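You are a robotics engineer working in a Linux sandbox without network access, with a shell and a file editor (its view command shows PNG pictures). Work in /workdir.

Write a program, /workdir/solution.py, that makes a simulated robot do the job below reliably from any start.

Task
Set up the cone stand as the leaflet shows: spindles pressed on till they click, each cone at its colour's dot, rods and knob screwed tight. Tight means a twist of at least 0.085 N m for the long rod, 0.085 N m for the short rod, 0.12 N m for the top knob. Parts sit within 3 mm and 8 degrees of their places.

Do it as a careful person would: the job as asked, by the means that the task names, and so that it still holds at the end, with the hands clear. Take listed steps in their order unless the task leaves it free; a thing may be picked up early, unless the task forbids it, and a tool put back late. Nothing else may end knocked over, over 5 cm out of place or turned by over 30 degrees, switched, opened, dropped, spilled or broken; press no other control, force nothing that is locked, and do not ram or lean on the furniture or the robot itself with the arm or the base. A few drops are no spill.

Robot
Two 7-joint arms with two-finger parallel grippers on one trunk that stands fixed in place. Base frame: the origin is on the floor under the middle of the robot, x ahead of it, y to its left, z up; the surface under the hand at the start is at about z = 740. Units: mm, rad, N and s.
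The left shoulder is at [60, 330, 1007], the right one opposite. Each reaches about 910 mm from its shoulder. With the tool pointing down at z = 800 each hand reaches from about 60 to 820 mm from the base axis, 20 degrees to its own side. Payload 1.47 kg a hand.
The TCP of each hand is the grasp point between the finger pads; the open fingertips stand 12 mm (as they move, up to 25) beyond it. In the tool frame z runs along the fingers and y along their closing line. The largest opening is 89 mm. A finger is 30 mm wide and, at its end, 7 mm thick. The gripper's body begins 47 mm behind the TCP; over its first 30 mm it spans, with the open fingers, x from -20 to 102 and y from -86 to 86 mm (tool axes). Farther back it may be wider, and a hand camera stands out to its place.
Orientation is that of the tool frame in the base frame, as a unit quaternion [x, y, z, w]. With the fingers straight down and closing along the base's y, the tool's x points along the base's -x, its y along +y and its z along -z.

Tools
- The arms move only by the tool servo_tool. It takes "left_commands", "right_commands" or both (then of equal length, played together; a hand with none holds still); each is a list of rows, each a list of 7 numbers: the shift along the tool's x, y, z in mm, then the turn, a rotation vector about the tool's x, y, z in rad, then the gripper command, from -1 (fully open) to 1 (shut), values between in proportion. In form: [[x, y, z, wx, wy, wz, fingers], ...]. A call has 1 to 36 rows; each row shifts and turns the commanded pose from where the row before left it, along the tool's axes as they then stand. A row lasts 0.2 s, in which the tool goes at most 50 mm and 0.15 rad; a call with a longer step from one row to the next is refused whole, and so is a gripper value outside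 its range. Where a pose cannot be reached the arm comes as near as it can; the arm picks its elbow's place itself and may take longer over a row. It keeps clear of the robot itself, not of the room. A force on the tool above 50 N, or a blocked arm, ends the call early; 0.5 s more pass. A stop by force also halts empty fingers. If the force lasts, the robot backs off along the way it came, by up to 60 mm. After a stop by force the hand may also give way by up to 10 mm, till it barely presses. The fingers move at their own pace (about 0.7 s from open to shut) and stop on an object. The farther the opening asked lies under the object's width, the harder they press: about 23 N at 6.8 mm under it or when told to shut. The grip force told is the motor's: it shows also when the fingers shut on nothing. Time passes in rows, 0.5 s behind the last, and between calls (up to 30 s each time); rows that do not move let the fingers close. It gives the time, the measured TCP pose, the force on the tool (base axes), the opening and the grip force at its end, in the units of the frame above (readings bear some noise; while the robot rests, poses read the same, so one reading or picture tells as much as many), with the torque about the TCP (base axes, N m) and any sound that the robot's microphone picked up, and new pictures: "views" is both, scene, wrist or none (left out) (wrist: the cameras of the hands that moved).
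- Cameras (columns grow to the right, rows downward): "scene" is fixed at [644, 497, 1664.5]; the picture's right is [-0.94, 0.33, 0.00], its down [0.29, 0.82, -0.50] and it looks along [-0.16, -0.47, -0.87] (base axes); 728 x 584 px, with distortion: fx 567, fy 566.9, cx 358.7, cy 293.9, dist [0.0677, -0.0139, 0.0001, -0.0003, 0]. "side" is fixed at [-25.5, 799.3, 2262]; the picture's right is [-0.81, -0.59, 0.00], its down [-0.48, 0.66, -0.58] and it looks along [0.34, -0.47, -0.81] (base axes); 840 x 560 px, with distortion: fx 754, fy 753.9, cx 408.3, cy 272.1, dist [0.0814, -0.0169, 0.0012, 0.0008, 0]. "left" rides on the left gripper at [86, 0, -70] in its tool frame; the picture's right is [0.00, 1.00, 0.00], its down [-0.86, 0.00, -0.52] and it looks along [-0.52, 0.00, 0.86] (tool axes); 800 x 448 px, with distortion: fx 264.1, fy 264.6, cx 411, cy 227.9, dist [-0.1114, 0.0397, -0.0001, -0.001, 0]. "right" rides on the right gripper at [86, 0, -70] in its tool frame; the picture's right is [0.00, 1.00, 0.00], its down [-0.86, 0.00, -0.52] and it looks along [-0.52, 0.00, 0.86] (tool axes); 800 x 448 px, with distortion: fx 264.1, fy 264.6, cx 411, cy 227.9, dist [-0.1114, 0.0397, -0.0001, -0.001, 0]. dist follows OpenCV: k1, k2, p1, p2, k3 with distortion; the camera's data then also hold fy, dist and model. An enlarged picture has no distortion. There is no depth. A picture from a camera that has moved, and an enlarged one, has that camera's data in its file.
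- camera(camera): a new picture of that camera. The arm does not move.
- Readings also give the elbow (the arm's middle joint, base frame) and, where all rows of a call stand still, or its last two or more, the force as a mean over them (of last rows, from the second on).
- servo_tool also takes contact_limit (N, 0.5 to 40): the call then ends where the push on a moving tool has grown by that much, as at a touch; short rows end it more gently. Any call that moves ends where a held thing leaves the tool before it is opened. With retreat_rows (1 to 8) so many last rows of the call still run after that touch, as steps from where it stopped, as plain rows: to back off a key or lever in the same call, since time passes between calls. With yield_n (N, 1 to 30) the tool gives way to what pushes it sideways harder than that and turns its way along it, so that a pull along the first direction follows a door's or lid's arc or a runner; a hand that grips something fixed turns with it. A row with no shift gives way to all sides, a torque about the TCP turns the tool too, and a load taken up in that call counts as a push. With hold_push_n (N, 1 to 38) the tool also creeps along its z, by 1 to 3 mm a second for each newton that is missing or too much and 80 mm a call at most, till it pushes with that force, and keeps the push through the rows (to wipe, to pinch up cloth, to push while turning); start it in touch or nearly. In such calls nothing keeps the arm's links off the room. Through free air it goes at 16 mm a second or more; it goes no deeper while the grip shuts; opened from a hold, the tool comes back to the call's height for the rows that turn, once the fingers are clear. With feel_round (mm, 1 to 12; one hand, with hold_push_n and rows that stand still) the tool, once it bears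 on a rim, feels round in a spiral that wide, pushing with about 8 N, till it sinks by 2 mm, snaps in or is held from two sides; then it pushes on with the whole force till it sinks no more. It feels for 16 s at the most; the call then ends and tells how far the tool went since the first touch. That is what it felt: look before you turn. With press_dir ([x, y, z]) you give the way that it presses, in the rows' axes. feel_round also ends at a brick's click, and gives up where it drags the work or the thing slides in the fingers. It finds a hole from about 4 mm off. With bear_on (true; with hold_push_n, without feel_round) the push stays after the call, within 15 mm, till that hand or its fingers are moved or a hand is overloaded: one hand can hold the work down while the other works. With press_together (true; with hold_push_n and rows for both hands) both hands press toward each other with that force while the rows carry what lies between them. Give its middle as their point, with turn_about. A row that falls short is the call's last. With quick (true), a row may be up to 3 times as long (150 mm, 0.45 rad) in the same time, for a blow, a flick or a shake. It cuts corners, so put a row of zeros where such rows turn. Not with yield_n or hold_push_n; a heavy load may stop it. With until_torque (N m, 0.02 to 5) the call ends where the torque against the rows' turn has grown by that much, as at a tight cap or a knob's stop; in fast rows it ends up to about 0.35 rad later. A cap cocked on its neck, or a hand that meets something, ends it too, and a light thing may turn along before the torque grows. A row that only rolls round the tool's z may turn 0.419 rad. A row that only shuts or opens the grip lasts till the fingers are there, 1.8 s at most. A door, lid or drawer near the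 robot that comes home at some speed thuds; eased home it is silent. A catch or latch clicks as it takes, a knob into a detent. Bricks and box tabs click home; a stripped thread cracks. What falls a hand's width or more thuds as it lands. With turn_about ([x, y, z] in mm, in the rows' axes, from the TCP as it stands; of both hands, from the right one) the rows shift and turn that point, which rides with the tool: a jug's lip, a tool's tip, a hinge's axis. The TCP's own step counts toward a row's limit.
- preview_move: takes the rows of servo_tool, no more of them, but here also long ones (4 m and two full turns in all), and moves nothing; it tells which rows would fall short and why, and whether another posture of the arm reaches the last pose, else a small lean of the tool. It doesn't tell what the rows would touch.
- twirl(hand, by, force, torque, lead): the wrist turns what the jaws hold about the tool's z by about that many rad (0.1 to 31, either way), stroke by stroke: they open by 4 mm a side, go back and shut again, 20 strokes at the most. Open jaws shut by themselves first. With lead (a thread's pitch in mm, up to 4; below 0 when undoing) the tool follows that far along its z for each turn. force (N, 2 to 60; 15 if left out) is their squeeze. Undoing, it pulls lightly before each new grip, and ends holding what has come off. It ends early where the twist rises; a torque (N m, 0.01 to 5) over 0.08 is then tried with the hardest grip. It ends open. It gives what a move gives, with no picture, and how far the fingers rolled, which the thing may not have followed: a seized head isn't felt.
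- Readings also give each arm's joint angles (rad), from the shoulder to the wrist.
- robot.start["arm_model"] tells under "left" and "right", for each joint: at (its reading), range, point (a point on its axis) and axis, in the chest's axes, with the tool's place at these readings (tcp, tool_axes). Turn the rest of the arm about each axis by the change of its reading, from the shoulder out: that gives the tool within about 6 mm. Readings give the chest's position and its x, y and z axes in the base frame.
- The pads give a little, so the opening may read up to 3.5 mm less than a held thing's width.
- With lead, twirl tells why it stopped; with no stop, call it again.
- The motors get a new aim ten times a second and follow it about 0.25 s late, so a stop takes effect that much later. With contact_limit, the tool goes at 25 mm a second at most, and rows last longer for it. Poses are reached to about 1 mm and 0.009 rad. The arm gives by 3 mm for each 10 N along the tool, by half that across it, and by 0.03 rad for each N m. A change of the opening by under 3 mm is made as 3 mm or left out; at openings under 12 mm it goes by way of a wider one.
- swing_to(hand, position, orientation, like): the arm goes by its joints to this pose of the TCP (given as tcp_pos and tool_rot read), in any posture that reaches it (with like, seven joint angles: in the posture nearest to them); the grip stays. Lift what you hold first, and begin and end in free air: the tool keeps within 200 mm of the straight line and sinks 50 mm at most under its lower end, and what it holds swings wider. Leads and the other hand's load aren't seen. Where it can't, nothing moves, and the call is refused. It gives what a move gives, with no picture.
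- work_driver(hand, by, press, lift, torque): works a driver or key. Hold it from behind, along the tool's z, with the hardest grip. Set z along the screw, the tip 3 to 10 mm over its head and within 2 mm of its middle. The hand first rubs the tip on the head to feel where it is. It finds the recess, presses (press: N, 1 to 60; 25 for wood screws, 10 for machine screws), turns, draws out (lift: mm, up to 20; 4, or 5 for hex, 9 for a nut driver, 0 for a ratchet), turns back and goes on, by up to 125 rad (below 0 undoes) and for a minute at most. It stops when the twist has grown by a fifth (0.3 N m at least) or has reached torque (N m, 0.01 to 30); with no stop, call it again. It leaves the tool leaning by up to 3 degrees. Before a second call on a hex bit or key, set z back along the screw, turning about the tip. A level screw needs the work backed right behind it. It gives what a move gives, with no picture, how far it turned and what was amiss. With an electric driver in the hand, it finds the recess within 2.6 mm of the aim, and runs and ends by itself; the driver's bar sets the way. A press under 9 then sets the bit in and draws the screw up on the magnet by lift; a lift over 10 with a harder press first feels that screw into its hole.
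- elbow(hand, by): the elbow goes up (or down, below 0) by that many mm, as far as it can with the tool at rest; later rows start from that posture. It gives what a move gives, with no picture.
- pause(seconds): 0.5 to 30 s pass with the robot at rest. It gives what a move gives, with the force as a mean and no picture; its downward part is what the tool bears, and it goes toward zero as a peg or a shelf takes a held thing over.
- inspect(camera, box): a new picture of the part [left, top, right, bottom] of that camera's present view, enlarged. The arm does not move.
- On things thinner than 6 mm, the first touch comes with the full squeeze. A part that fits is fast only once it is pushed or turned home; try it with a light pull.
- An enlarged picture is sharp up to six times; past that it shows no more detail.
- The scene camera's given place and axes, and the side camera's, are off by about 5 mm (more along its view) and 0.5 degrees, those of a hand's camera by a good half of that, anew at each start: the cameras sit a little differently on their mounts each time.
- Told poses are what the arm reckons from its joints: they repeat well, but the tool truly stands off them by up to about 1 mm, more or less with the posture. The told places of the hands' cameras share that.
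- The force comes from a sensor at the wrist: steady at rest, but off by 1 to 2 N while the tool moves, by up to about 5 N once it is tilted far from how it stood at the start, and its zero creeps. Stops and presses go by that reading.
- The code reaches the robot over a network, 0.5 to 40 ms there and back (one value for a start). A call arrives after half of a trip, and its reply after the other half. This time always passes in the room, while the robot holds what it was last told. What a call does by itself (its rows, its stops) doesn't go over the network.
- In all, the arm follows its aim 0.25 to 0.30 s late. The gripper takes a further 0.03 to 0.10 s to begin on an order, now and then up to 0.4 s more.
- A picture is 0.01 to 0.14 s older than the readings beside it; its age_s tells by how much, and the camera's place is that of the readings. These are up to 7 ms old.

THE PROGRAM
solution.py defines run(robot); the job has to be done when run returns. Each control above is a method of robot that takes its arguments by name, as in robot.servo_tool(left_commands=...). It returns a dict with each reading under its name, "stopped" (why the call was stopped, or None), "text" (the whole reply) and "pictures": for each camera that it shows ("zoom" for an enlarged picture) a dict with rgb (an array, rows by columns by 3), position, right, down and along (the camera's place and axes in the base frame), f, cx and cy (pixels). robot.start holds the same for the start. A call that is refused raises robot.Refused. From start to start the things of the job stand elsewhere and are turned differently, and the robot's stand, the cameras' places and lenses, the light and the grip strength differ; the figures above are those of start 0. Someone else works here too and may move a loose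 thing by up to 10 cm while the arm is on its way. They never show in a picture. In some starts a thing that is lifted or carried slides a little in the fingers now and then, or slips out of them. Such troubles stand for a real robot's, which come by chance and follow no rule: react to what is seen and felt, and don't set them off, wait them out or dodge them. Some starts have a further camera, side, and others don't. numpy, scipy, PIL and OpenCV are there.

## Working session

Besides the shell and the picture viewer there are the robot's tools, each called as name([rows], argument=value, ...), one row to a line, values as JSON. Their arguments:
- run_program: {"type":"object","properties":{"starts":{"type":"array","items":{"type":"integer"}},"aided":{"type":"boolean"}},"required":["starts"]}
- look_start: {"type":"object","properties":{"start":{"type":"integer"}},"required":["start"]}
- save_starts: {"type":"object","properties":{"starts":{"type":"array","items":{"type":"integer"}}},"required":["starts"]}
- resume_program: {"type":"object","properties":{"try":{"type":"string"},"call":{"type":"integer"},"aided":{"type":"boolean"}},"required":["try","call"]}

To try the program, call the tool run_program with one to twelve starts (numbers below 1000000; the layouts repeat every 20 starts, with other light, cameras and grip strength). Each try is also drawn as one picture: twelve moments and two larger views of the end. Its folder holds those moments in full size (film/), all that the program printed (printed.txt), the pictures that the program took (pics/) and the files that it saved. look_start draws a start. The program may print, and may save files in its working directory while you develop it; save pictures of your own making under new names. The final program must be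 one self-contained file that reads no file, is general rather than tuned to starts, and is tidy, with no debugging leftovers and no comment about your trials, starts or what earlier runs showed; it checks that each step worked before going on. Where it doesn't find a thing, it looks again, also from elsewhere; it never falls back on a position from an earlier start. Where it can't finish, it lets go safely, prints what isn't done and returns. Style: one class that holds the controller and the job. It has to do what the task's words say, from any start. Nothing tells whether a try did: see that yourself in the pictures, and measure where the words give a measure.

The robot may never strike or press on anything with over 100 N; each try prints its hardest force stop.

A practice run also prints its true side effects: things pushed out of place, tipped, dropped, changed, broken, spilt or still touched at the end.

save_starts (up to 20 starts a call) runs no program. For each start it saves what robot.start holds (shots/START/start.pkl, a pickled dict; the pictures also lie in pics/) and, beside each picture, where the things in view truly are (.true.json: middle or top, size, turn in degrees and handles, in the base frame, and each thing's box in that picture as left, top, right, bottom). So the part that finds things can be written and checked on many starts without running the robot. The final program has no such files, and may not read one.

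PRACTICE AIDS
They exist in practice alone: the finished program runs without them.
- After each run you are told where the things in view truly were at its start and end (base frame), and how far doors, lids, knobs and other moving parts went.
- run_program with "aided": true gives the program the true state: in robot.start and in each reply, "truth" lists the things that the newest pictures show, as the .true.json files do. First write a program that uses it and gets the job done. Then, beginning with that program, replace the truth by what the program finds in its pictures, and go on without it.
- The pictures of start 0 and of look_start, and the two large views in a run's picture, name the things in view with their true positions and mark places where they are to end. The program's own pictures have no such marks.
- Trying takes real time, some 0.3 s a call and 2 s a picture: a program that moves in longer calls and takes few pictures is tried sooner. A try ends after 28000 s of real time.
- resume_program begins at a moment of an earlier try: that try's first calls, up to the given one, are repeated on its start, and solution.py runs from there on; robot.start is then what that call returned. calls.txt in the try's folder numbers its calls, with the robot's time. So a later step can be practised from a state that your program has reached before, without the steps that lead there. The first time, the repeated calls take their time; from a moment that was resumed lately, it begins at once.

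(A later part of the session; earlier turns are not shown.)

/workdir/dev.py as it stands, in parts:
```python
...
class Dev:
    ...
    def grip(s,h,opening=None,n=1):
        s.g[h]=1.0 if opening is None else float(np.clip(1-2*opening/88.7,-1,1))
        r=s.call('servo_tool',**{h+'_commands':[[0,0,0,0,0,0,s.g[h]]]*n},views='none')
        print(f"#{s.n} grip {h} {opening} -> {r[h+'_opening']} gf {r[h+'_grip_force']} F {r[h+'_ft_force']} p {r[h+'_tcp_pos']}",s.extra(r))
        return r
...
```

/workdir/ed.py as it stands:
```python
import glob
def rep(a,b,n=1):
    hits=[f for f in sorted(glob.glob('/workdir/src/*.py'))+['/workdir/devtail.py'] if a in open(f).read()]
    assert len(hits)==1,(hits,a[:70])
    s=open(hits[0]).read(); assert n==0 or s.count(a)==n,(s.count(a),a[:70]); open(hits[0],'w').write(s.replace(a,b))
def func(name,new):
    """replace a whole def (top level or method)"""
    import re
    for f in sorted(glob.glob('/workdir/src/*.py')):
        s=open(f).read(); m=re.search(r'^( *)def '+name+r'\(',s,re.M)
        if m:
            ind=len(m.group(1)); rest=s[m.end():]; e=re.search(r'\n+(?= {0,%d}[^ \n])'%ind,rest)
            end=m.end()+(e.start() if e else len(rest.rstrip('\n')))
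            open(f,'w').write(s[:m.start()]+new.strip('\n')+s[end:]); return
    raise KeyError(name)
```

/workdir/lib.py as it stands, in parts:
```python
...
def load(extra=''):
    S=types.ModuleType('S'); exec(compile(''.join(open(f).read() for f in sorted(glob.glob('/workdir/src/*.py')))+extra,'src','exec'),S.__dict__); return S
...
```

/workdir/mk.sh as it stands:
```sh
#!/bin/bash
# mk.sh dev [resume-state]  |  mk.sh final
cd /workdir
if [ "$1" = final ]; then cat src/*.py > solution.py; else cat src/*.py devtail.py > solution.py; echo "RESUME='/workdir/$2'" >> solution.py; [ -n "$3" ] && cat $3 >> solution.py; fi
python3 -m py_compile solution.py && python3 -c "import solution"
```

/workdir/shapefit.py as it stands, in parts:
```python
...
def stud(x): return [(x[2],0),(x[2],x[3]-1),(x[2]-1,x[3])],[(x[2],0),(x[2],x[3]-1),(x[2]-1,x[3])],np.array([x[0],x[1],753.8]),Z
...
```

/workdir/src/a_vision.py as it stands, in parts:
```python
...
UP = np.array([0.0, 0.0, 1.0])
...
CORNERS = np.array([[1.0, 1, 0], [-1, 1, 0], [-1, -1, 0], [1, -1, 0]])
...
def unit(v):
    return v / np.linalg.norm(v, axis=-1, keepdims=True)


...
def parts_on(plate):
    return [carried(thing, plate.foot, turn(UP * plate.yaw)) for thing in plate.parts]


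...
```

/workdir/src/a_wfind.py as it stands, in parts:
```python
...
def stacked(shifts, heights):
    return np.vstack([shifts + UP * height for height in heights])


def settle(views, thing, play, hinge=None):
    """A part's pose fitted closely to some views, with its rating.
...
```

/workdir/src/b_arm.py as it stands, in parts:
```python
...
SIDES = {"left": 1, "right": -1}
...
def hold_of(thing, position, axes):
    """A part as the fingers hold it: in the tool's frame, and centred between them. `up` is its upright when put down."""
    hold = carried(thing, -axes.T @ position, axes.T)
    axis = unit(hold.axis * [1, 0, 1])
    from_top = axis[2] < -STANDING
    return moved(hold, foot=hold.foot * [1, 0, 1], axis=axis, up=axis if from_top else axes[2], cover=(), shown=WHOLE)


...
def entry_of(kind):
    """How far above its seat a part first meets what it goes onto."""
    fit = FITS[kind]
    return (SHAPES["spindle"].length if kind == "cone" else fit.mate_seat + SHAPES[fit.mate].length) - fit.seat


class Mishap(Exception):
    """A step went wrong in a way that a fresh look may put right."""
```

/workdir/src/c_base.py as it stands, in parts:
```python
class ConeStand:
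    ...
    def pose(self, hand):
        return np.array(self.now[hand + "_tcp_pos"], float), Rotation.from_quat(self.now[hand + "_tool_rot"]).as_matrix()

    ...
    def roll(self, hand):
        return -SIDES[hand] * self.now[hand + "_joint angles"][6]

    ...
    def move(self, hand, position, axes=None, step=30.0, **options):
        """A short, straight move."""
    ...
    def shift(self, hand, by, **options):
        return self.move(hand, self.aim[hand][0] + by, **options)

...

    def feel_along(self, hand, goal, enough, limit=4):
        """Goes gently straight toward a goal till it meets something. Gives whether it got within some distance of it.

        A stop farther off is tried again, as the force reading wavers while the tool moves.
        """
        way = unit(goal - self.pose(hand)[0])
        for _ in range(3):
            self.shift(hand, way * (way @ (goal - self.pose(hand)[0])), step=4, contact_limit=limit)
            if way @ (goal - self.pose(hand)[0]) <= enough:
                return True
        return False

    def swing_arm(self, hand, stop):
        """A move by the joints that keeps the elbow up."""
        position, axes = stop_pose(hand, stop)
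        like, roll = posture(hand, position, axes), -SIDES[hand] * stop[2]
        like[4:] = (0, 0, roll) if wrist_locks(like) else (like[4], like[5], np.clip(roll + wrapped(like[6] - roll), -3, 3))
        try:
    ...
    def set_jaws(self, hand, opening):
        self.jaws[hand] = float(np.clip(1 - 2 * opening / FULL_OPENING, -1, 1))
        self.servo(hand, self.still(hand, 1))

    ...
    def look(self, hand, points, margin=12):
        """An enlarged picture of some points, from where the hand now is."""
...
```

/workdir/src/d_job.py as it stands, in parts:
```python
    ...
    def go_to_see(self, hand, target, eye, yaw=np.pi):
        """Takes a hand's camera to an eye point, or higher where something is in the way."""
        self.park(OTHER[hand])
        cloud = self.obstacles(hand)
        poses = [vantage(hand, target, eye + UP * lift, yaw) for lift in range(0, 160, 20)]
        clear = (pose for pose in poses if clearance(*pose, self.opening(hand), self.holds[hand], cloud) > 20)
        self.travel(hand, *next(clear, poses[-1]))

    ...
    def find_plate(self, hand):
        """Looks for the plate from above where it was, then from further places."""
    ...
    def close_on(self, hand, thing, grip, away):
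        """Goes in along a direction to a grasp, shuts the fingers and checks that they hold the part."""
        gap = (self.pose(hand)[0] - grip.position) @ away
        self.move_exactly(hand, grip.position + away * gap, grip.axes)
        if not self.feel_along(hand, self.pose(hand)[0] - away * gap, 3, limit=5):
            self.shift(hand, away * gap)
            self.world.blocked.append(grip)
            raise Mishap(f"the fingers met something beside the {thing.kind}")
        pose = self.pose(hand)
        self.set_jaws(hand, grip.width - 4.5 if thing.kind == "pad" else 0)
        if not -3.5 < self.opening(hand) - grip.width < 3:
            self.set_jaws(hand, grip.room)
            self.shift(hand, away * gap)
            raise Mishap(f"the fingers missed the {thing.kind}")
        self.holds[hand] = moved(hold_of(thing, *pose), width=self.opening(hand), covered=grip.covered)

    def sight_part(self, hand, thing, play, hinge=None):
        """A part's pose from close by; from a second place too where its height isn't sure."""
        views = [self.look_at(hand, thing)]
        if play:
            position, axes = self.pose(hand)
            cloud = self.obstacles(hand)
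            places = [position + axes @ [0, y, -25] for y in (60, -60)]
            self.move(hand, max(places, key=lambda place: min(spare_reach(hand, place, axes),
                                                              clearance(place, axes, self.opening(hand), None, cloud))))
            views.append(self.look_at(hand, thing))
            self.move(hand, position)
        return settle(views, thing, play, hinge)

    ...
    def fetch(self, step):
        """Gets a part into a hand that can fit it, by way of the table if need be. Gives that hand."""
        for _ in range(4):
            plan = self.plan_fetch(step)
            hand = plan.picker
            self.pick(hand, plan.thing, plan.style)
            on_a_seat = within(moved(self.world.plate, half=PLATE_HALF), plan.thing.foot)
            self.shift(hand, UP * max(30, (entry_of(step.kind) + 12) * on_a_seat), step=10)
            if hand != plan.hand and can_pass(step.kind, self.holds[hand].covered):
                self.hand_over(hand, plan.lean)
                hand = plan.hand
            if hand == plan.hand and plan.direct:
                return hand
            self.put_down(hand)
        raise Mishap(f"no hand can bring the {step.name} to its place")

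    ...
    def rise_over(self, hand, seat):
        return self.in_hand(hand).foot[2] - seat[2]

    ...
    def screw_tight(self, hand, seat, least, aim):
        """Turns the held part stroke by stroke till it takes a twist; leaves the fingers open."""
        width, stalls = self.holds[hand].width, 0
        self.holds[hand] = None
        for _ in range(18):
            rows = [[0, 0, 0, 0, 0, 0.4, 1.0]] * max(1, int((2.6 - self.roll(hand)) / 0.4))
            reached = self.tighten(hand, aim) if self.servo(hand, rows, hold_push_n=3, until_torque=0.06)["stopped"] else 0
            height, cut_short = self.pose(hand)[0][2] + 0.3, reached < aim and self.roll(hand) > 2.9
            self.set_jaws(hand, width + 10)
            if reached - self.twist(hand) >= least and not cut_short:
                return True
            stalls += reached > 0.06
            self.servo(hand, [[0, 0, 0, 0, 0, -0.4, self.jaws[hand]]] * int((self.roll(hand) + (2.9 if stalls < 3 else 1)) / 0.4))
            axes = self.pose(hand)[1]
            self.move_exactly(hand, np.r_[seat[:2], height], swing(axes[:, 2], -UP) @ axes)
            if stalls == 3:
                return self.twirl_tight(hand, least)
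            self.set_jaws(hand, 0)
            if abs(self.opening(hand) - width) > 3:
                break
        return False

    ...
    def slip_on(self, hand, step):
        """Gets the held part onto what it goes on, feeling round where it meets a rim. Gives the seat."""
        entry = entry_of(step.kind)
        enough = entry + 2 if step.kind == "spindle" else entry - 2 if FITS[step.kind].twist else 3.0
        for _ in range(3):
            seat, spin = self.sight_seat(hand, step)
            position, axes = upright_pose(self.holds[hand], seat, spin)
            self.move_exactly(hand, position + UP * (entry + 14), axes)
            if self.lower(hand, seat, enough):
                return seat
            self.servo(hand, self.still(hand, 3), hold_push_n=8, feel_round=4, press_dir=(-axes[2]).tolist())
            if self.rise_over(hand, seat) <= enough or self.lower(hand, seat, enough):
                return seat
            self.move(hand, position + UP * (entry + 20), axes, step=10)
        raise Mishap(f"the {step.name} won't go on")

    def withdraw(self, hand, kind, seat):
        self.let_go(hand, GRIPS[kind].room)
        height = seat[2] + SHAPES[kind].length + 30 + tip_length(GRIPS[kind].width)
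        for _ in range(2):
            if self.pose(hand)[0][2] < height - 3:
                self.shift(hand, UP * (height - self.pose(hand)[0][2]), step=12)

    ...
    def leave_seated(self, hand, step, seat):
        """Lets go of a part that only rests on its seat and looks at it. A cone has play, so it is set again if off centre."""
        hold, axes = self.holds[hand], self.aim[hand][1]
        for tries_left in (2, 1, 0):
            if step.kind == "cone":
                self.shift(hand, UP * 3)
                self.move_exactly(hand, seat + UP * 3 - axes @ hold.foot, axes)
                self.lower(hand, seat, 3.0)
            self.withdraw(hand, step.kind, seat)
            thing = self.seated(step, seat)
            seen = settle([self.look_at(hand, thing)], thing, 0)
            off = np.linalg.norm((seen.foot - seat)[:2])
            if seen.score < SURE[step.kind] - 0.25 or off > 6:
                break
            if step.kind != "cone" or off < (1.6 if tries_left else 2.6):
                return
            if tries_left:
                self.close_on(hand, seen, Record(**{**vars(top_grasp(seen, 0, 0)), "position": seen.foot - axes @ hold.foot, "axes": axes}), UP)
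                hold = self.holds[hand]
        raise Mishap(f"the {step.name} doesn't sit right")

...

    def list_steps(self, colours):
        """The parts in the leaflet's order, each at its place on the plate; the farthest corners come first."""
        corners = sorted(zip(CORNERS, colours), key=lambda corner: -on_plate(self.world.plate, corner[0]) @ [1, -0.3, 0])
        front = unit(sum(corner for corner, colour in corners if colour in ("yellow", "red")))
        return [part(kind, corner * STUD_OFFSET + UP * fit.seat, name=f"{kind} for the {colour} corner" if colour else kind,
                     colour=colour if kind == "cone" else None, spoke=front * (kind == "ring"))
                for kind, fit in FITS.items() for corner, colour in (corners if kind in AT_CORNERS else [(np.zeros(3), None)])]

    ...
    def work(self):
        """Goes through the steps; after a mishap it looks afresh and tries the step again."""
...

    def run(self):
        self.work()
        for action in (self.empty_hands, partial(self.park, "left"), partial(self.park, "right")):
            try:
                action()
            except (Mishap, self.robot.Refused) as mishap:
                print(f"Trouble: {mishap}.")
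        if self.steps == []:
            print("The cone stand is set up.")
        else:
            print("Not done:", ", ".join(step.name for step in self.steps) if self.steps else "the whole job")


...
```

```bash
cd /workdir; for r in 025_start{9,10,16,18} 026_start{12,14,19,0,5,8}; do echo $r $(./lg $r | awk '/^===== [0-9]/{k=$3" "$4} /rise/{ if (k~/rod|knob/) printf "%s:%s ", substr(k,1,4), $2} /feel=/{printf "[feel %s] ", k}'); done; W=190 ./lg 026_start19 783 800
```

```text
025_start9 [feel pad for] [feel pad for] [feel pad for] [feel holder for] [feel holder for] long:5.7 shor:5.9 knob:5.1
025_start10 [feel spindle for] [feel pad for] [feel holder for] [feel holder for] long:6.2 shor:5.9 knob:6.1
025_start16 [feel pad for] long:6.2 shor:6.6 knob:5.6
025_start18 [feel spindle for] [feel spindle for] [feel pad for] [feel holder for] long:6.2 shor:6.0 knob:5.3
026_start12 [feel pad for] [feel holder for] long:6.3 shor:6.7 [feel cone for] knob:5.4
026_start14 [feel pad for] long:5.9 shor:6.3 [feel ring real] knob:5.3
026_start19 long:9.4 [feel long rod] long:7.5 shor:6.8 knob:7.2 [feel knob real] knob:7.0
026_start0 long:6.6 shor:6.5 knob:5.4
026_start5 [feel pad for] [feel pad for] [feel pad for] [feel holder for] long:6.9 shor:6.9 knob:5.5
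026_start8 [feel pad for] long:7.8 shor:6.6 knob:5.2
783 servo r [556.8,-76.3,871.7] F [0.3,0.6,-0.2] Tz -0.02 o 17.7 j -0.049 t 932
784 servo r [555.7,-77.3,872.6] F [0.2,0.3,-0.4] Tz 0.0 o 17.7 j -0.038 t 932
785 servo r [556.2,-76.4,872.2] F [0.3,0.4,-0.3] Tz 0.0 o 17.7 j -0.049 t 933
786 servo r [556.1,-77.0,857.5] F [-0.2,0.3,0.6] Tz -0.02 o 17.7 j -0.049 t 935 cont=4 STOP 6 (right hand): the force on the 
787 servo r [556.1,-77.0,857.5] F [-0.1,0.4,0.2] Tz -0.02 o 17.7 j -0.047 t 936 cont=4 STOP 2 (right hand): the force on the 
788 servo r [556.1,-77.0,857.5] F [0.1,0.5,0.6] Tz -0.02 o 17.7 j -0.047 t 937 cont=4 STOP 2 (right hand): the force on the 
  rise 9.4 xy [-0.6 -0.4]
789 servo r [554.3,-77.8,856.8] F [-3.1,-9.5,9.5] Tz -0.01 o 17.7 j -0.042 t 954 hold=8 feel=4 the right tool went since the first touch: [-1.7
790 servo r [555.2,-77.3,855.6] F [3.9,1.6,-3.8] Tz -0.02 o 17.7 j -0.042 t 955 cont=4 STOP 2 (right hand): the force on the 
  rise 7.5 xy [ 0.3 -0.4]
791 servo r [554.6,-78.1,854.9] F [0.2,0.4,2.7] Tz -0.01 o 17.7 j 2.232 t 957 hold=3 unti=0.06
792 servo r [555.1,-77.4,854.6] F [0.1,0.5,0.5] Tz -0.01 o 27.6 j 2.232 t 958
793 servo r [555.2,-77.0,854.7] F [-0.2,0.6,0.0] Tz -0.01 o 27.6 j -2.285 t 961
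794 servo r [554.9,-77.8,854.7] F [0.0,0.6,0.2] Tz -0.01 o 27.6 j -2.286 t 962
795 servo r [556.0,-75.9,856.1] F [0.0,0.5,0.2] Tz -0.02 o 27.6 j -2.292 t 963
796 servo r [556.2,-77.2,854.9] F [-0.3,0.3,0.4] Tz 0.0 o 27.6 j -2.314 t 963
797 servo r [556.4,-77.6,854.8] F [-0.7,0.0,0.6] Tz -0.01 o 18.0 j -2.313 t 964
798 servo r [555.7,-76.8,853.8] F [-3.1,-0.1,2.6] Tz -0.01 o 17.7 j 2.227 t 969 hold=3 unti=0.06
799 servo r [556.5,-77.0,852.6] F [-0.1,0.4,0.4] Tz 0.0 o 27.6 j 2.225 t 970
800 servo r [556.8,-77.8,852.7] F [0.9,0.3,0.1] Tz -0.01 o 27.6 j -2.285 t 973
```

```bash
cd /workdir; for r in 026_start{12,14,19,0,5,8}; do echo == $r; W=130 ./lg $r | grep -E "MISHAP|REFUSED|put_down|SHORTFALL|RESTING"; done; W=150 ./lg 026_start12 | awk '/===== [0-9]+ knob/{f=1} f' | sed -n '22,200p' | awk '{print $1,$4,"Tz",$8,"o",$10,"j",$12,$15,$16,$17}' | tail -62 | paste - - | cut -c1-170
```

```text
== 026_start12
!!!!! MISHAP 503 the holder isn't where it was
!!!!! MISHAP 697 the holder slipped out of the fingers
== 026_start14
== 026_start19
!!!!! MISHAP 493 the fingers missed the pad
!!!!! MISHAP 1104 the ring slipped out of the fingers
!!!!! MISHAP 1295 the knob slid in the fingers
  put_down
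!!!!! MISHAP 1298 the knob slipped out of the fingers
===== 1431 knob real 1061 RESTING [ 1.1 -1.1  4.9]
== 026_start0
!!!!! MISHAP 365 the pad isn't where it was
!!!!! MISHAP 955 the cone slipped out of the fingers
== 026_start5
!!!!! MISHAP 217 the spindle slipped out of the fingers
!!!!! MISHAP 430 the spindle slipped out of the fingers
!!!!! MISHAP 1210 the knob slid in the fingers
  put_down
== 026_start8
!!!!! MISHAP 619 the holder isn't where it was
rise [ Tz  o  j    	1236 [656.3,-85.1,963.3] Tz 0.03 o 27.6 j 2.323 hold=3 unti=0.06 
1237 [656.2,-85.2,962.3] Tz 0.01 o 37.6 j 2.323   	1238 [656.2,-84.9,962.6] Tz 0.02 o 37.6 j -2.602   
1239 [656.4,-84.3,963.2] Tz 0.02 o 37.6 j -2.597   	1240 [656.7,-85.4,963.1] Tz 0.01 o 37.6 j -2.599   
1241 [656.3,-84.6,964.7] Tz 0.03 o 37.6 j -2.602   	1242 [656.2,-84.8,963.9] Tz 0.03 o 27.6 j -2.602   
1243 [656.1,-84.9,962.8] Tz 0.03 o 27.6 j 2.339 hold=3 unti=0.06 	1244 [655.8,-84.7,962.5] Tz 0.02 o 37.2 j 2.335   
1245 [656.0,-85.0,963.0] Tz 0.02 o 37.2 j -2.594   	1246 [655.9,-84.7,962.5] Tz 0.0 o 37.2 j -2.595   
1247 [657.0,-84.5,963.7] Tz 0.01 o 37.2 j -2.594   	1248 [655.7,-84.4,962.5] Tz 0.02 o 37.2 j -2.592   
1249 [655.9,-85.2,962.5] Tz 0.02 o 27.1 j -2.594   	1250 [656.3,-85.5,961.8] Tz 0.03 o 27.1 j 1.96 hold=3 unti=0.06 
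1251 [656.1,-85.0,961.3] Tz 0.02 o 37.2 j 1.953   	1252 [656.5,-85.6,960.4] Tz 0.01 o 37.2 j -2.595   
1253 [656.1,-84.3,961.5] Tz 0.01 o 37.2 j -2.59   	1254 [656.2,-84.4,961.5] Tz 0.01 o 37.2 j -2.59   
1255 [656.3,-85.7,962.8] Tz 0.01 o 37.2 j -2.606   	1256 [657.3,-85.4,963.0] Tz 0.01 o 27.6 j -2.608   
1257 [656.9,-85.1,961.7] Tz 0.04 o 27.6 j 2.33 hold=3 unti=0.06 	1258 [656.9,-85.6,960.8] Tz 0.02 o 37.6 j 2.327   
1259 [657.0,-85.9,961.0] Tz 0.02 o 37.6 j -2.606   	1260 [656.3,-84.6,961.1] Tz 0.01 o 37.6 j -2.599   
1261 [656.5,-84.6,961.8] Tz 0.02 o 37.6 j -2.599   	1262 [656.3,-85.0,963.1] Tz 0.01 o 37.6 j -2.611   
1263 [656.3,-85.1,961.9] Tz 0.0 o 27.6 j -2.609   	1264 [656.4,-85.2,961.0] Tz 0.03 o 27.6 j 2.327 hold=3 unti=0.06 
1265 [656.2,-85.3,959.7] Tz 0.01 o 37.2 j 2.327   	1266 [656.2,-85.0,960.3] Tz 0.01 o 37.2 j -2.608   
1267 [656.4,-84.6,960.3] Tz 0.01 o 37.2 j -2.606   	1268 [656.6,-84.8,961.2] Tz 0.03 o 37.2 j -2.602   
1269 [656.7,-84.9,961.0] Tz 0.03 o 37.2 j -2.609   	1270 [656.7,-85.0,961.2] Tz 0.04 o 27.6 j -2.609   
1271 [656.7,-85.4,960.2] Tz 0.04 o 27.6 j 2.325 hold=3 unti=0.06 	1272 [655.8,-85.3,959.1] Tz 0.02 o 37.6 j 2.325   
1273 [655.6,-84.8,958.3] Tz 0.01 o 37.6 j -2.604   	1274 [655.8,-84.8,959.8] Tz 0.03 o 37.6 j -2.597   
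1275 [656.7,-84.7,959.5] Tz 0.02 o 37.6 j -2.608   	1276 [657.0,-84.7,960.7] Tz 0.02 o 37.6 j -2.602   
1277 [657.0,-85.0,960.7] Tz 0.02 o 27.6 j -2.602   	1278 [656.6,-84.9,959.7] Tz 0.04 o 27.6 j 2.33 hold=3 unti=0.06 
1279 [656.4,-85.1,958.2] Tz 0.01 o 37.6 j 2.325   	1280 [656.7,-84.7,958.3] Tz 0.0 o 37.6 j -2.604   
1281 [655.6,-84.8,958.2] Tz 0.01 o 37.6 j -2.597   	1282 [657.2,-84.6,960.5] Tz 0.01 o 37.6 j -2.602   
1283 [656.0,-84.6,959.7] Tz 0.01 o 37.6 j -2.613   	1284 [656.1,-85.0,959.8] Tz 0.0 o 27.6 j -2.615   
1285 [656.3,-85.3,958.7] Tz -0.11 o 27.6 j 1.609 hold=3 unti=0.06 STOP	1286 [656.3,-85.3,958.7] Tz 0.14 o 27.6 j 1.649   
1287 [656.2,-85.3,958.7] Tz 0.16 o 27.6 j 1.698   	1288 [656.2,-85.3,958.6] Tz 0.02 o 37.2 j 1.707   
1289 [656.2,-85.3,958.7] Tz 0.02 o 46.4 j 1.707   	1290 [656.5,-85.5,1003.1] Tz 0.02 o 46.4 j 1.712   
1291 [570.3,-181.0,1022.0] Tz 0.03 o 46.4 j [0.3,0.2,-0.0,1.7,0.0,1.3,1.1]   	1292 [485.3,-275.0,1041.1] Tz 0.01 o 46.4 j [0.1,-0.2,0.0,2.0,0.0,1.3,0.5]   
1293 [399.8,-370.1,1059.6] Tz 0.02 o 46.4 j [-0.1,-0.5,-0.0,2.2,0.0,1.4,-0.1]   	
```

```bash
cd /workdir; cat > t18.py <<'EOF'
import sys,glob,pickle,numpy as np
for run in sys.argv[1:]:
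    out=[]
    for f in sorted(glob.glob(f'/workdir/runs/{run}/v/[0-9]*.pkl'))[-6:]:
        d=pickle.load(open(f,'rb'))
        for e in d[6] or []:
            if 'ring' in e['name']: out.append((d[7],e['yaw']))
    print(run,out)
EOF
python3 t18.py 026_start{12,14,0,5,8}; for r in 025_start{9,10,16,18} 026_start{12,14,19,0,5,8}; do echo $r; W=150 ./lg $r | awk '/^===== [0-9]/{k=$3} /unti=0.06 STOP/{n=8; printf "   %s:", k} n>0{ if ($2=="servo") {for(i=1;i<=NF;i++){if($i=="Tz")t=$(i+1); if($i=="j")j=$(i+1); if($i=="o")o=$(i+1)}; if (o!=po && n<8 && o>po+5) {n=1; printf " open"}; printf " %s@%s",t,j; po=o}; n--; if(n==0)print ""}'; done
```

```text
026_start12 [(1204, -93.0), (1205, -93.0), (1213, -91.0), (1219, -91.0), (1230, -91.0), (1231, -91.0)]
026_start14 [(918, -89.0), (919, -89.0), (929, -89.0), (936, -89.0), (948, -89.0), (949, -89.0)]
026_start0 [(1186, -95.0), (1187, -95.0), (1194, -95.0), (1200, -95.0), (1211, -95.0), (1212, -95.0)]
026_start5 [(1353, 150.0), (1360, 150.0), (1364, 150.0), (1375, 150.0), (1386, 150.0), (1387, 150.0)]
026_start8 [(1088, -89.0), (1089, -89.0), (1096, -89.0), (1103, -89.0), (1115, -89.0), (1116, -89.0)]
025_start9
   long: -0.14@1.328 0.14@1.288 0.12@1.241 0.22@1.201 open -0.02@1.192
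   short: -0.08@-0.997 0.08@-1.044 0.1@-1.089 0.08@-1.136 0.13@-1.183 0.12@-1.232 0.13@-1.281 0.13@-1.33
   knob: -0.11@1.293 0.11@1.337 0.1@1.388 0.13@1.435 0.09@1.485 0.12@1.532 0.14@1.578 0.21@1.63
025_start10
   long: -0.06@1.065 0.08@1.018 0.1@0.97 0.13@0.927 0.13@0.881 0.15@0.834 0.12@0.789 0.14@0.738
   short: -0.14@1.031 0.13@0.995 0.14@0.946 0.11@0.901 0.15@0.853 0.2@0.806 open -0.01@0.798
   knob: -0.09@-0.944 0.11@-0.902 0.06@-0.852 0.12@-0.806 0.09@-0.761 0.14@-0.714 0.15@-0.665 0.14@-0.616
025_start16
   long: -0.09@0.632 0.08@0.59 0.12@0.546 0.12@0.503 0.14@0.456 0.15@0.41 0.14@0.363 0.18@0.318
   short: -0.1@1.29 0.1@1.25 0.2@1.204 open 0.01@1.197
   knob: -0.01@1.749 0.04@1.792 0.07@1.845 0.06@1.89 0.1@1.937 0.08@1.986 0.12@2.037 0.1@2.084
025_start18
026_start12
   long: -0.08@0.232 0.15@0.276 0.12@0.319 0.16@0.367 0.15@0.412 0.18@0.457 0.2@0.506 open 0.01@0.515
   short: -0.09@-1.206 0.16@-1.166 0.15@-1.117 0.07@-1.066 0.17@-1.025 0.17@-0.979 0.21@-0.93 open 0.01@-0.922
   knob: -0.11@1.609 0.14@1.649 0.16@1.698 open 0.02@1.707
026_start14
   long: -0.01@-1.042 0.08@-0.995 0.09@-0.953 0.1@-0.901 0.14@-0.855 0.16@-0.806 0.13@-0.759 0.13@-0.709
   short: -0.08@2.059 0.08@2.101 0.11@2.155 0.12@2.206 0.14@2.253 0.13@2.306 0.13@2.358 0.22@2.402
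   knob: -0.05@1.178 0.07@1.22 0.1@1.271 0.09@1.318 0.11@1.367 0.11@1.415 0.14@1.468 0.13@1.518
026_start19
   long: -0.08@-0.86 0.12@-0.82 0.07@-0.771 0.13@-0.726 0.21@-0.679 open -0.02@-0.67
   short: -0.18@1.042 0.1@1.004 0.1@0.956 0.13@0.909 0.12@0.864 0.16@0.815 0.19@0.771 open -0.02@0.763
026_start0
   long: -0.07@-0.188 0.15@-0.143 0.18@-0.101 0.17@-0.054 0.22@-0.01 open 0.01@-0.002
   short: -0.07@1.066 0.1@1.023 0.1@0.979 0.11@0.932 0.13@0.883 0.09@0.838 0.14@0.794 0.11@0.747
   knob: -0.09@-1.033 0.14@-0.993 0.15@-0.946 0.12@-0.899 0.12@-0.85 0.13@-0.808 0.14@-0.757 0.15@-0.709
026_start5
   long: -0.04@-0.813 0.07@-0.771 0.09@-0.723 0.1@-0.681 0.15@-0.632 0.09@-0.59 0.12@-0.541 0.16@-0.494
   short: -0.12@-1.751 0.12@-1.796 0.05@-1.843 0.1@-1.892 0.13@-1.937 0.1@-1.988 0.13@-2.033 0.12@-2.082
   knob: -0.11@-1.208 0.0@-1.25 0.02@-1.299 0.04@-1.342 0.03@-1.395 0.06@-1.442 0.07@-1.485 0.09@-1.532
026_start8
   long: -0.09@-1.321 0.06@-1.285 0.11@-1.237 0.12@-1.192 0.12@-1.148 0.12@-1.1 0.13@-1.054 0.18@-1.012
   short: -0.13@1.009 0.13@1.047 0.12@1.096 0.1@1.147 0.07@1.194 0.05@1.239 0.12@1.292 0.24@1.33
   knob: -0.08@1.241 0.06@1.279 0.08@1.33 0.1@1.377 0.09@1.424 0.13@1.473 0.14@1.524 0.15@1.573
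```

```bash
cd /workdir; cat > t19.py <<'EOF'
import sys,glob,pickle,numpy as np
import solution as S
from solution import *
sys.modules['__main__'].Record=Record
for run in sys.argv[1:]:
    print(run)
    fs=sorted(glob.glob(f'/workdir/runs/{run}/v/fit*.pkl'))
    for f in fs:
        ids,thing,r,play=pickle.load(open(f,'rb'))
        if thing.kind not in('cone','holder') or thing.foot[2]<758 or thing.foot[2]>775: continue
        d=pickle.load(open(f'/workdir/runs/{run}/v/{ids[-1]:03d}.pkl','rb'))
        if (thing.kind=='holder')==(d[5] is None): continue
        T={e['name']+str(i):e for i,e in enumerate(d[6] or [])}
        def near(k):
            c=[e for n,e in T.items() if k in n and np.linalg.norm(np.array(e['centre'][:2])-thing.foot[:2])<10]
            return np.round(np.array(c[0]['centre'][:2])-r.foot[:2],1) if c else None
        print('  ',ids,d[0][0],thing.kind,'seen-guess',np.round((r.foot-thing.foot)[:2],1),'%.2f'%r.score,'true-seen: cone',near('thread cone'),'holder',near('holder'),'spindle',near('spindle'),'pad',near('pad'))
EOF
python3 t19.py 026_start14 026_start5 026_start12
```

```text
026_start14
   [103] r holder seen-guess [-0.3 -0.2] 0.89 true-seen: cone None holder [0.5 0.1] spindle [0.5 0.1] pad [0.5 0.1]
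   [104] r cone seen-guess [ 0.2 -0.5] 0.95 true-seen: cone [0.3 0.6] holder [-0.7  0.6] spindle [0.3 0.6] pad [0.3 0.6]
   [107] r holder seen-guess [0.1 0.1] 0.92 true-seen: cone None holder [-0.3 -0.2] spindle [ 0.7 -0.2] pad [0.7 0.8]
   [108] r cone seen-guess [-1.  -0.8] 0.95 true-seen: cone [-0.3  0.6] holder [0.7 0.6] spindle [1.7 0.6] pad [1.7 1.6]
   [111] r holder seen-guess [-0.1  0.2] 0.90 true-seen: cone None holder [ 0.3 -0.8] spindle None pad [ 0.3 -0.8]
   [112] r cone seen-guess [ 1.1 -0.2] 0.96 true-seen: cone [0.3 0.4] holder [-0.7 -0.6] spindle None pad [-0.7 -0.6]
   [115] r holder seen-guess [0. 0.] 0.88 true-seen: cone None holder [ 0.3 -0.3] spindle None pad [0.3 1.7]
   [116] r cone seen-guess [ 0.6 -1.1] 0.94 true-seen: cone [ 0.7 -0.2] holder [-0.3  0.8] spindle None pad [-0.3  2.8]
026_start5
   [162] r holder seen-guess [-0.4 -0. ] 0.83 true-seen: cone None holder [0.2 0.1] spindle None pad [-0.8  1.1]
   [163] r cone seen-guess [ 0.3 -0.8] 0.96 true-seen: cone [-1.1  0.9] holder [-0.1  0.9] spindle None pad [-1.1  1.9]
   [166] r holder seen-guess [ 0.1 -0.3] 0.93 true-seen: cone None holder [-0.5  0.4] spindle [-0.5  1.4] pad [-0.5  1.4]
   [167] r cone seen-guess [-0.   0.3] 0.97 true-seen: cone [-0.4  0.1] holder [-0.4  0.1] spindle [-0.4  1.1] pad [-0.4  1.1]
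   [170] r holder seen-guess [-0.1  0.1] 0.94 true-seen: cone None holder [0.1 0.3] spindle [-0.9  0.3] pad [-0.9  1.3]
   [171] r cone seen-guess [-0.6 -0.9] 0.96 true-seen: cone [-0.4  1.2] holder [0.6 1.2] spindle [-0.4  1.2] pad [-0.4  2.2]
   [174] r holder seen-guess [-0.2  0.5] 0.89 true-seen: cone None holder [-0.6  0.7] spindle None pad [-0.6  1.7]
   [175] r cone seen-guess [ 0.1 -0.1] 0.94 true-seen: cone [0.3 0.8] holder [-0.7  0.8] spindle None pad [-0.7  1.8]
026_start12
   [165] r holder seen-guess [ 0.5 -0. ] 0.87 true-seen: cone None holder [-0.3 -0.8] spindle [-0.3 -0.8] pad [-0.3 -0.8]
   [166] r cone seen-guess [0.3 0.5] 0.97 true-seen: cone [ 0.4 -0.4] holder [-0.6 -1.4] spindle [-0.6 -1.4] pad [-0.6 -1.4]
   [169] r holder seen-guess [-0.1  0.2] 0.89 true-seen: cone None holder [-0.1 -0.6] spindle [ 0.9 -0.6] pad [-0.1 -0.6]
   [170] r cone seen-guess [ 1.4 -0.7] 0.96 true-seen: cone [ 0.5 -0.9] holder [-0.5 -0.9] spindle [-0.5  0.1] pad [-0.5 -0.9]
   [173] r holder seen-guess [ 0.5 -0.4] 0.91 true-seen: cone None holder [ 0.5 -0.7] spindle None pad [-0.5 -0.7]
   [174] r cone seen-guess [-1.1  0.5] 0.96 true-seen: cone [ 0.6 -0.3] holder [ 0.6 -1.3] spindle None pad [ 0.6 -1.3]
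   [177] r holder seen-guess [-0.4 -0. ] 0.91 true-seen: cone None holder [ 0.5 -0.8] spindle None pad [-0.5 -0.8]
   [178] r cone seen-guess [ 0.1 -0.7] 0.94 true-seen: cone [ 0.4 -0.2] holder [ 0.4 -0.2] spindle None pad [-0.6 -0.2]
```

```bash
cd /workdir; cat > e.py <<'EOF'
from ed import *
func('feel_along','''
    def feel_along(self, hand, goal, enough, limit=4):
        """Goes gently straight toward a goal till it meets something. Gives whether it got within some distance of it.

        A stop farther off is tried again, as the force reading wavers while the tool moves.
        """
        way = unit(goal - self.pose(hand)[0])
        for _ in range(3):
            reply = self.shift(hand, way * (way @ (goal - self.pose(hand)[0])), step=4, contact_limit=limit)
            if not reply["stopped"] or way @ (goal - self.pose(hand)[0]) <= enough:
                return True
        return False

    def lift(self, hand, height):
        """Lifts the held part with a light pull. Gives whether it came free."""
        return self.feel_along(hand, self.pose(hand)[0] + UP * height, 3, limit=6)
''')
rep('''        pose = self.pose(hand)
        self.set_jaws(hand, grip.width - 4.5 if thing.kind == "pad" else 0)
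''','''        position, axes = self.pose(hand)
        self.set_jaws(hand, grip.width - 4.5 if thing.kind == "pad" else 0)
        position = position + away * (away @ (self.pose(hand)[0] - position))
''')
rep('hold_of(thing, *pose), width','hold_of(thing, position, axes), width')
rep('''            self.shift(hand, UP * max(30, (entry_of(step.kind) + 12) * on_a_seat), step=10)
''','''            if not self.lift(hand, max(30, (entry_of(step.kind) + 12) * on_a_seat)):
                self.withdraw(hand, step.kind, plan.thing.foot)
                raise Mishap(f"the {step.kind} is caught on something")
''')
rep('''            self.move(hand, position + UP * (entry + 20), axes, step=10)
''','''            if not self.lift(hand, entry + 20 - self.rise_over(hand, seat)):
                return seat
''')
rep('''        """Gets the held part onto what it goes on, feeling round where it meets a rim. Gives the seat."""''',
'''        """Gets the held part onto what it goes on, feeling round where it meets a rim. Gives the seat.

        A part that stays too high is lifted off for another try; if it won't come off, it has caught on its thread or stud.
        """''')
rep('''rows = [[0, 0, 0, 0, 0, 0.4, 1.0]] * max(1, int((2.6 - self.roll(hand)) / 0.4))''','''rows = [[0, 0, 0, 0, 0, 0.15, 1.0]] * max(1, min(36, int((2.5 - self.roll(hand)) / 0.15)))''')
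rep('off < (1.6 if tries_left else 2.6)','off < (1.1 if tries_left else 2.4)')
rep('''    def list_steps(self, colours):''','''    def misplaced(self):
        """Those parts on the outside of the finished stand that don't show at their places."""
        self.find_plate("right")
        centre, views = self.world.plate.foot + 90 * UP, []
        for hand, side in SIDES.items():
            self.go_to_see(hand, centre, centre + [-70, 70 * side, 270])
            views.append(self.look(hand, stacked(centre + 100 * CORNERS, (-90, 90)), 0))
        things = [thing for thing in parts_on(self.world.plate) if thing.kind in ("cone", "ring", "knob")]
        fits = [settle(views, thing, 0) for thing in things]
        return [thing for thing, seen in zip(things, fits) if seen.score < 0.45 or np.linalg.norm(seen.foot - thing.foot) > 4]

    def list_steps(self, colours):''')
func('run','''
    def run(self):
        self.work()
        undone = self.steps
        for action in (self.empty_hands, self.misplaced, partial(self.park, "left"), partial(self.park, "right")):
            pass
''') if 0 else None
EOF
python3 e.py; tail -42 src/d_job.py
```

```text
        """The parts in the leaflet's order, each at its place on the plate; the farthest corners come first."""
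        corners = sorted(zip(CORNERS, colours), key=lambda corner: -on_plate(self.world.plate, corner[0]) @ [1, -0.3, 0])
        front = unit(sum(corner for corner, colour in corners if colour in ("yellow", "red")))
        return [part(kind, corner * STUD_OFFSET + UP * fit.seat, name=f"{kind} for the {colour} corner" if colour else kind,
                     colour=colour if kind == "cone" else None, spoke=front * (kind == "ring"))
                for kind, fit in FITS.items() for corner, colour in (corners if kind in AT_CORNERS else [(np.zeros(3), None)])]

    def get_ready(self):
        self.find_plate("left")
        self.steps = self.list_steps(self.dot_colours(self.calibrate("left") + self.calibrate("right")))
        self.survey()

    def work(self):
        """Goes through the steps; after a mishap it looks afresh and tries the step again."""
        mishaps = 0
        while self.steps != [] and mishaps < 7:
            try:
                if self.steps is None:
                    self.get_ready()
                else:
                    self.fit(self.steps[0], self.recover(self.steps[0]) if mishaps else None)
                    self.steps.pop(0)
                mishaps = 0
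            except (Mishap, self.robot.Refused, ValueError) as mishap:
                print(f"Trouble: {mishap}.")
                mishaps += 1

    def run(self):
        self.work()
        for action in (self.empty_hands, partial(self.park, "left"), partial(self.park, "right")):
            try:
                action()
            except (Mishap, self.robot.Refused) as mishap:
                print(f"Trouble: {mishap}.")
        if self.steps == []:
            print("The cone stand is set up.")
        else:
            print("Not done:", ", ".join(step.name for step in self.steps) if self.steps else "the whole job")


def run(robot):
    ConeStand(robot).run()
```

```bash
cd /workdir; cat > e.py <<'EOF'
from ed import *
func('misplaced','''
    def check_stand(self):
        """Looks once more at a finished stand; outer parts that don't show at their places count as not done."""
        if self.steps != []:
            return
        self.find_plate("right")
        centre, views = self.world.plate.foot + 90 * UP, []
        for hand, side in SIDES.items():
            self.go_to_see(hand, centre, centre + [-70, 70 * side, 270])
            views.append(self.look(hand, stacked(centre + 100 * CORNERS, (-90, 90)), 0))
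        outer = [thing for thing in parts_on(self.world.plate) if thing.kind in ("cone", "ring", "knob")]
        self.steps = [thing for thing in outer for seen in [settle(views, thing, 0)]
                      if seen.score < 0.45 or np.linalg.norm(seen.foot - thing.foot) > 4]
''')
s=open('src/d_job.py').read()
a=s.index('    def check_stand'); b=s.index('    def list_steps'); blk=s[a:b]; s=s[:a]+s[b:]
s=s.replace('    def run(self):',blk+'    def run(self):').replace('for action in (self.empty_hands, partial','for action in (self.empty_hands, self.check_stand, partial')
open('src/d_job.py','w').write(s)
EOF
python3 e.py; cat > x.py <<'EOF'
def DROP(s,step): return s.rng.random()<0.3
EOF
./mk.sh dev "" x.py; tail -3 solution.py
```

```text
    print('calls',d.n,'views',d.views,'real %.0f'%(time.time()-d.t0))
RESUME='/workdir/'
def DROP(s,step): return s.rng.random()<0.3
```

run_program(starts=[1,2,3,4,6,7,11,13], aided=true)

```text
start 1: the simulator could not run this start; take another

start 2: the program ran to its end; ended at 3045 s after 2076 calls; force stops 0; side effects: none; picture: runs/027_start2/film.png
truly, at the start (base frame, mm): cone stand base middle [597.0, -41.0, 752.0], turned -95.0 degrees; cone pad middle [455.0, 362.0, 750.0], turned -90.0 degrees; cone holder middle [535.0, 362.0, 763.0], turned -90.0 degrees; yellow thread cone middle [605.0, -338.0, 793.0], turned -18.0 degrees; cone pad middle [455.0, 284.0, 750.0], turned -90.0 degrees; cone holder middle [564.0, 307.0, 763.0], turned -171.0 degrees; red thread cone middle [571.0, -211.0, 793.0], turned 40.0 degrees; cone pad middle [455.0, 206.0, 750.0], turned -90.0 degrees; cone holder middle [701.0, 209.0, 757.0], turned 9.0 degrees; green thread cone middle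 [617.0, -432.0, 793.0], turned -90.0 degrees; cone pad middle [455.0, 128.0, 750.0], turned -90.0 degrees; cone holder middle [521.0, 151.0, 763.0], turned -35.0 degrees; blue thread cone middle [706.0, -220.0, 787.0], turned -30.0 degrees; thread guide ring middle [472.0, -385.0, 755.0], turned -90.0 degrees; cone spindle middle [605.0, 362.0, 775.0], turned -90.0 degrees; cone spindle middle [637.0, 254.0, 754.0], turned 12.0 degrees
truly, at the end (base frame, mm): cone stand base middle [596.0, -41.0, 752.0], turned -95.0 degrees; cone pad middle [552.0, 12.0, 758.0], turned 150.0 degrees; cone holder middle [551.0, 12.0, 783.0], turned -112.0 degrees; yellow thread cone middle [552.0, 13.0, 810.0], turned -7.0 degrees; cone pad middle [648.0, 4.0, 758.0], turned -120.0 degrees; cone holder middle [543.0, -85.0, 783.0], turned 159.0 degrees; red thread cone middle [544.0, -86.0, 810.0], turned 39.0 degrees; cone pad middle [641.0, -93.0, 758.0], turned 157.0 degrees; cone holder middle [648.0, 4.0, 783.0], turned -13.0 degrees; green thread cone middle [649.0, 3.0, 810.0], turned -159.0 degrees; cone pad middle [543.0, -86.0, 758.0], turned -150.0 degrees; cone holder middle [641.0, -93.0, 783.0], turned -65.0 degrees; blue thread cone middle [642.0, -92.0, 810.0], turned 60.0 degrees; thread guide ring middle [596.0, -40.0, 920.0], turned -94.0 degrees; cone spindle middle [649.0, 4.0, 783.0], turned -120.0 degrees; cone spindle middle [543.0, -86.0, 783.0], turned 118.0 degrees
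Trouble: the fingers missed the pad.
Trouble: the long rod slid in the fingers.
Trouble: the long rod slid in the fingers.
Trouble: the long rod slid in the fingers.
Trouble: the long rod slid in the fingers.
Trouble: the long rod slipped out of the fingers.
Trouble: the knob slipped out of the fingers.
The cone stand is set up.
calls 2076 views 341 real 2600

start 3: the simulator could not run this start; take another

start 4: the simulator could not run this start; take another

start 6: the program ran to its end; ended at 3765 s after 2622 calls; force stops 0; side effects: none; picture: runs/027_start6/film.png
truly, at the start (base frame, mm): cone stand base middle [606.0, -35.0, 752.0], turned -87.0 degrees; cone pad middle [455.0, 362.0, 750.0], turned -90.0 degrees; cone holder middle [535.0, 362.0, 763.0], turned -90.0 degrees; yellow thread cone middle [700.0, -362.0, 787.0], turned -101.0 degrees; cone pad middle [455.0, 284.0, 750.0], turned -90.0 degrees; cone holder middle [534.0, 261.0, 763.0], turned 42.0 degrees; red thread cone middle [601.0, -199.0, 793.0], turned -89.0 degrees; cone pad middle [455.0, 206.0, 750.0], turned -90.0 degrees; cone holder middle [535.0, 206.0, 763.0], turned -90.0 degrees; green thread cone middle [606.0, -432.0, 793.0], turned -89.0 degrees; cone pad middle [455.0, 128.0, 750.0], turned -90.0 degrees; cone holder middle [535.0, 128.0, 763.0], turned -90.0 degrees; blue thread cone middle [697.0, -273.0, 787.0], turned -51.0 degrees; thread guide ring middle [447.0, -397.0, 755.0], turned -39.0 degrees; cone spindle middle [574.0, 370.0, 752.0], turned 30.0 degrees; cone spindle middle [590.0, 309.0, 752.0], turned -84.0 degrees
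truly, at the end (base frame, mm): cone stand base middle [606.0, -35.0, 752.0], turned -87.0 degrees; cone pad middle [555.0, 11.0, 758.0], turned 150.0 degrees; cone holder middle [652.0, 16.0, 783.0], turned -120.0 degrees; yellow thread cone middle [555.0, 11.0, 810.0], turned -111.0 degrees; cone pad middle [653.0, 17.0, 758.0], turned -120.0 degrees; cone holder middle [560.0, -87.0, 783.0], turned 10.0 degrees; red thread cone middle [560.0, -87.0, 810.0], turned -112.0 degrees; cone pad middle [658.0, -81.0, 758.0], turned -70.0 degrees; cone holder middle [555.0, 11.0, 783.0], turned -101.0 degrees; green thread cone middle [653.0, 16.0, 810.0], turned -148.0 degrees; cone pad middle [560.0, -87.0, 758.0], turned -150.0 degrees; cone holder middle [658.0, -81.0, 783.0], turned -115.0 degrees; blue thread cone middle [659.0, -82.0, 810.0], turned 5.0 degrees; thread guide ring middle [606.0, -35.0, 920.0], turned 34.0 degrees; cone spindle middle [560.0, -87.0, 783.0], turned -177.0 degrees; cone spindle middle [658.0, -81.0, 783.0], turned 96.0 degrees
Trouble: the spindle slipped out of the fingers.
Trouble: the spindle slipped out of the fingers.
Trouble: the fingers met something beside the spindle.
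Trouble: the holder slipped out of the fingers.
Trouble: the holder slipped out of the fingers.
Trouble: the long rod slipped out of the fingers.
Trouble: the cone slipped out of the fingers.
Trouble: the fingers met something beside the cone.
Trouble: the ring slipped out of the fingers.
Trouble: the knob slipped out of the fingers.
eave_seated)(hand, step, self.slip_on(hand, step))
    ~~~~~~~~~~~~~~~~~~~~~~~~~~~~~~~~~~~~~~~~~~~~~~~~^^^^^^^^^^^^^^^^^^^^^^^^^^^^^^^^^^^^^^
  File "solution.py", line 1686, in fasten
    tight = self.screw_tight(hand, seat, *twist)
  File "solution.py", line 1634, in screw_tight
    self.servo(hand, [[0, 0, 0, 0, 0, -0.4, self.jaws[hand]]] * int((self.roll(hand) + (2.9 if stalls < 3 else 1)) / 0.4))
    ~~~~~~~~~~^^^^^^^^^^^^^^^^^^^^^^^^^^^^^^^^^^^^^^^^^^^^^^^^^^^^^^^^^^^^^^^^^^^^^^^^^^^^^^^^^^^^^^^^^^^^^^^^^^^^^^^^^^^^
  File "solution.py", line 1090, in servo
    return reply
           ^^^^^
UnboundLocalError: cannot access local variable 'reply' where it is not associated with a value

calls 2622 views 441 real 3103

start 7: the simulator could not run this start; take another

start 11: the simulator could not run this start; take another

start 13: the simulator could not run this start; take another
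```

```bash
cd /workdir; for s in 1 3 4 7 11 13; do echo == $s; ls runs/027_start$s 2>&1 | tr '\n' ' '; [ -f runs/027_start$s/log.txt ] && tail -2 runs/027_start$s/log.txt | cut -c1-150; done; df -h /workdir | tail -1; free -g | head -2; du -sh runs
```

```text
== 1
log.txt pics printed.txt solution.py st v 122 swing r [335.3, -280.3, 1017.5] F [0.1, 0.6, -0.5] Tz 0.01 o 88.8 j [0.2, -0.6, 0.0, 2.4, 0.0, 1.5, 0.2] t 136
123 swing r [319.6, -149.1, 1013.2] F [0.4, 0.6, -0.2] Tz 0.0 o 88.8 j [0.6, -0.4, 0.0, 2.3, -0.0, 1.4, 0.6] t 137
== 3
log.txt pics printed.txt solution.py st v 122 swing r [366.8, -177.3, 996.5] F [0.1, 0.1, -0.4] Tz -0.01 o 88.8 j [0.5, -0.5, -0.0, 2.5, -0.1, 1.1, 0.5] t 135
123 swing r [356.1, -73.9, 993.5] F [0.1, -0.1, -0.1] Tz -0.01 o 88.8 j [0.7, -0.4, 0.0, 2.3, -0.1, 1.1, 0.8] t 137
== 4
log.txt pics printed.txt solution.py st v 121 swing r [317.7, -177.4, 1010.2] F [0.2, -0.2, -0.2] Tz -0.01 o 88.8 j [0.5, -0.5, 0.0, 2.4, -0.0, 1.4, 0.5] t 134
122 swing r [277.9, -69.9, 998.7] F [0.1, 0.1, 0.0] Tz -0.01 o 88.8 j [0.9, -0.5, 0.0, 2.4, -0.1, 1.2, 0.9] t 135
== 7
log.txt pics printed.txt solution.py st v 122 swing r [366.8, -388.7, 995.3] F [0.6, 0.6, 0.2] Tz -0.01 o 88.8 j [-0.2, -0.7, 0.0, 2.6, 0.0, 1.1, -0.2] t 135
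123 swing r [375.5, -283.6, 997.9] F [0.6, 0.4, 0.1] Tz -0.01 o 88.8 j [0.1, -0.6, 0.0, 2.5, -0.0, 1.2, 0.2] t 136
== 11
log.txt pics printed.txt solution.py st v     spindle  [584.3 136.1 749.5] [0.98, -0.17, -0.08] 0.66 
===== 125 spindle for the blue corner real 708 
== 13
log.txt pics printed.txt solution.py st v 121 swing r [326.9, -225.8, 1015.4] F [0.1, 0.1, 0.4] Tz 0.0 o 88.8 j [0.4, -0.5, 0.0, 2.4, -0.0, 1.4, 0.3] t 133
122 swing r [294.7, -103.8, 1006.6] F [0.4, 0.0, 0.2] Tz 0.0 o 88.8 j [0.8, -0.4, 0.0, 2.3, -0.0, 1.3, 0.8] t 134
/dev/vda        252G  8.8G   73G  11% /
               total        used        free      shared  buff/cache   available
Mem:               3           0           2           0           0           3
7.3G	runs
```

```bash
cd /workdir; for r in 022_start{8,10} 025_start{9,12} 026_start{12,0} 027_start{2,6,11}; do echo $r $(grep -m1 "===== [0-9]* spindle" runs/$r/log.txt); done; cat runs/027_start1/printed.txt | head; ls -l --time-style=full-iso runs/027_start{1,3,11,2}/v | grep -E "0(01|29|30|31|32).pkl" | awk '{print $7,$9}' | paste -s; ls -l --time-style=full-iso runs/027_start{1,3,4,7,11,13}/printed.txt | awk '{print $7}'; dmesg 2>/dev/null | tail -5; ls runs/025_start17; tail -2 runs/025_start17/log.txt | cut -c1-100
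```

```text
022_start8 ===== 527 spindle for the blue corner real 351
022_start10 ===== 125 spindle for the blue corner real 164
025_start9 ===== 125 spindle for the blue corner real 1090
025_start12 ===== 125 spindle for the blue corner real 1071
026_start12 ===== 125 spindle for the blue corner real 115
026_start0 ===== 123 spindle for the blue corner real 117
027_start2 ===== 123 spindle for the blue corner real 708
027_start6 ===== 124 spindle for the blue corner real 708
027_start11 ===== 125 spindle for the blue corner real 708
17:37:38.974541123 001.pkl	17:38:26.026300737 029.pkl	17:38:27.707824035 030.pkl	17:38:29.692007818 031.pkl	17:38:31.335954075 032.pkl	17:37:54.457578597 001.pkl	17:38:35.848007542 029.pkl	17:38:37.529645160 030.pkl	17:38:39.174376376 031.pkl	17:38:40.888007316 032.pkl	17:37:54.895771274 001.pkl	17:38:39.225615375 029.pkl	17:38:40.484461426 030.pkl	17:38:42.442604588 031.pkl	17:38:44.300351045 032.pkl	17:37:38.707309136 001.pkl	17:38:26.912435211 029.pkl	17:38:28.358309012 030.pkl	17:38:30.145272246 031.pkl	17:38:31.600108216 032.pkl
17:37:32.012010409
17:37:47.860009697
17:37:32.188010401
17:37:32.425507224
17:37:46.832009743
17:37:31.650404582
log.txt
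pics
printed.txt
solution.py
st
v
121 swing r [368.4, -240.7, 996.4] F [0.4, -0.1, -0.1] Tz -0.01 o 88.9 j [0.3, -0.6, 0.0, 2.5, -0.0,
122 swing r [358.4, -133.9, 993.3] F [0.6, 0.6, 0.0] Tz -0.01 o 88.9 j [0.6, -0.5, 0.0, 2.4, -0.1, 1
```

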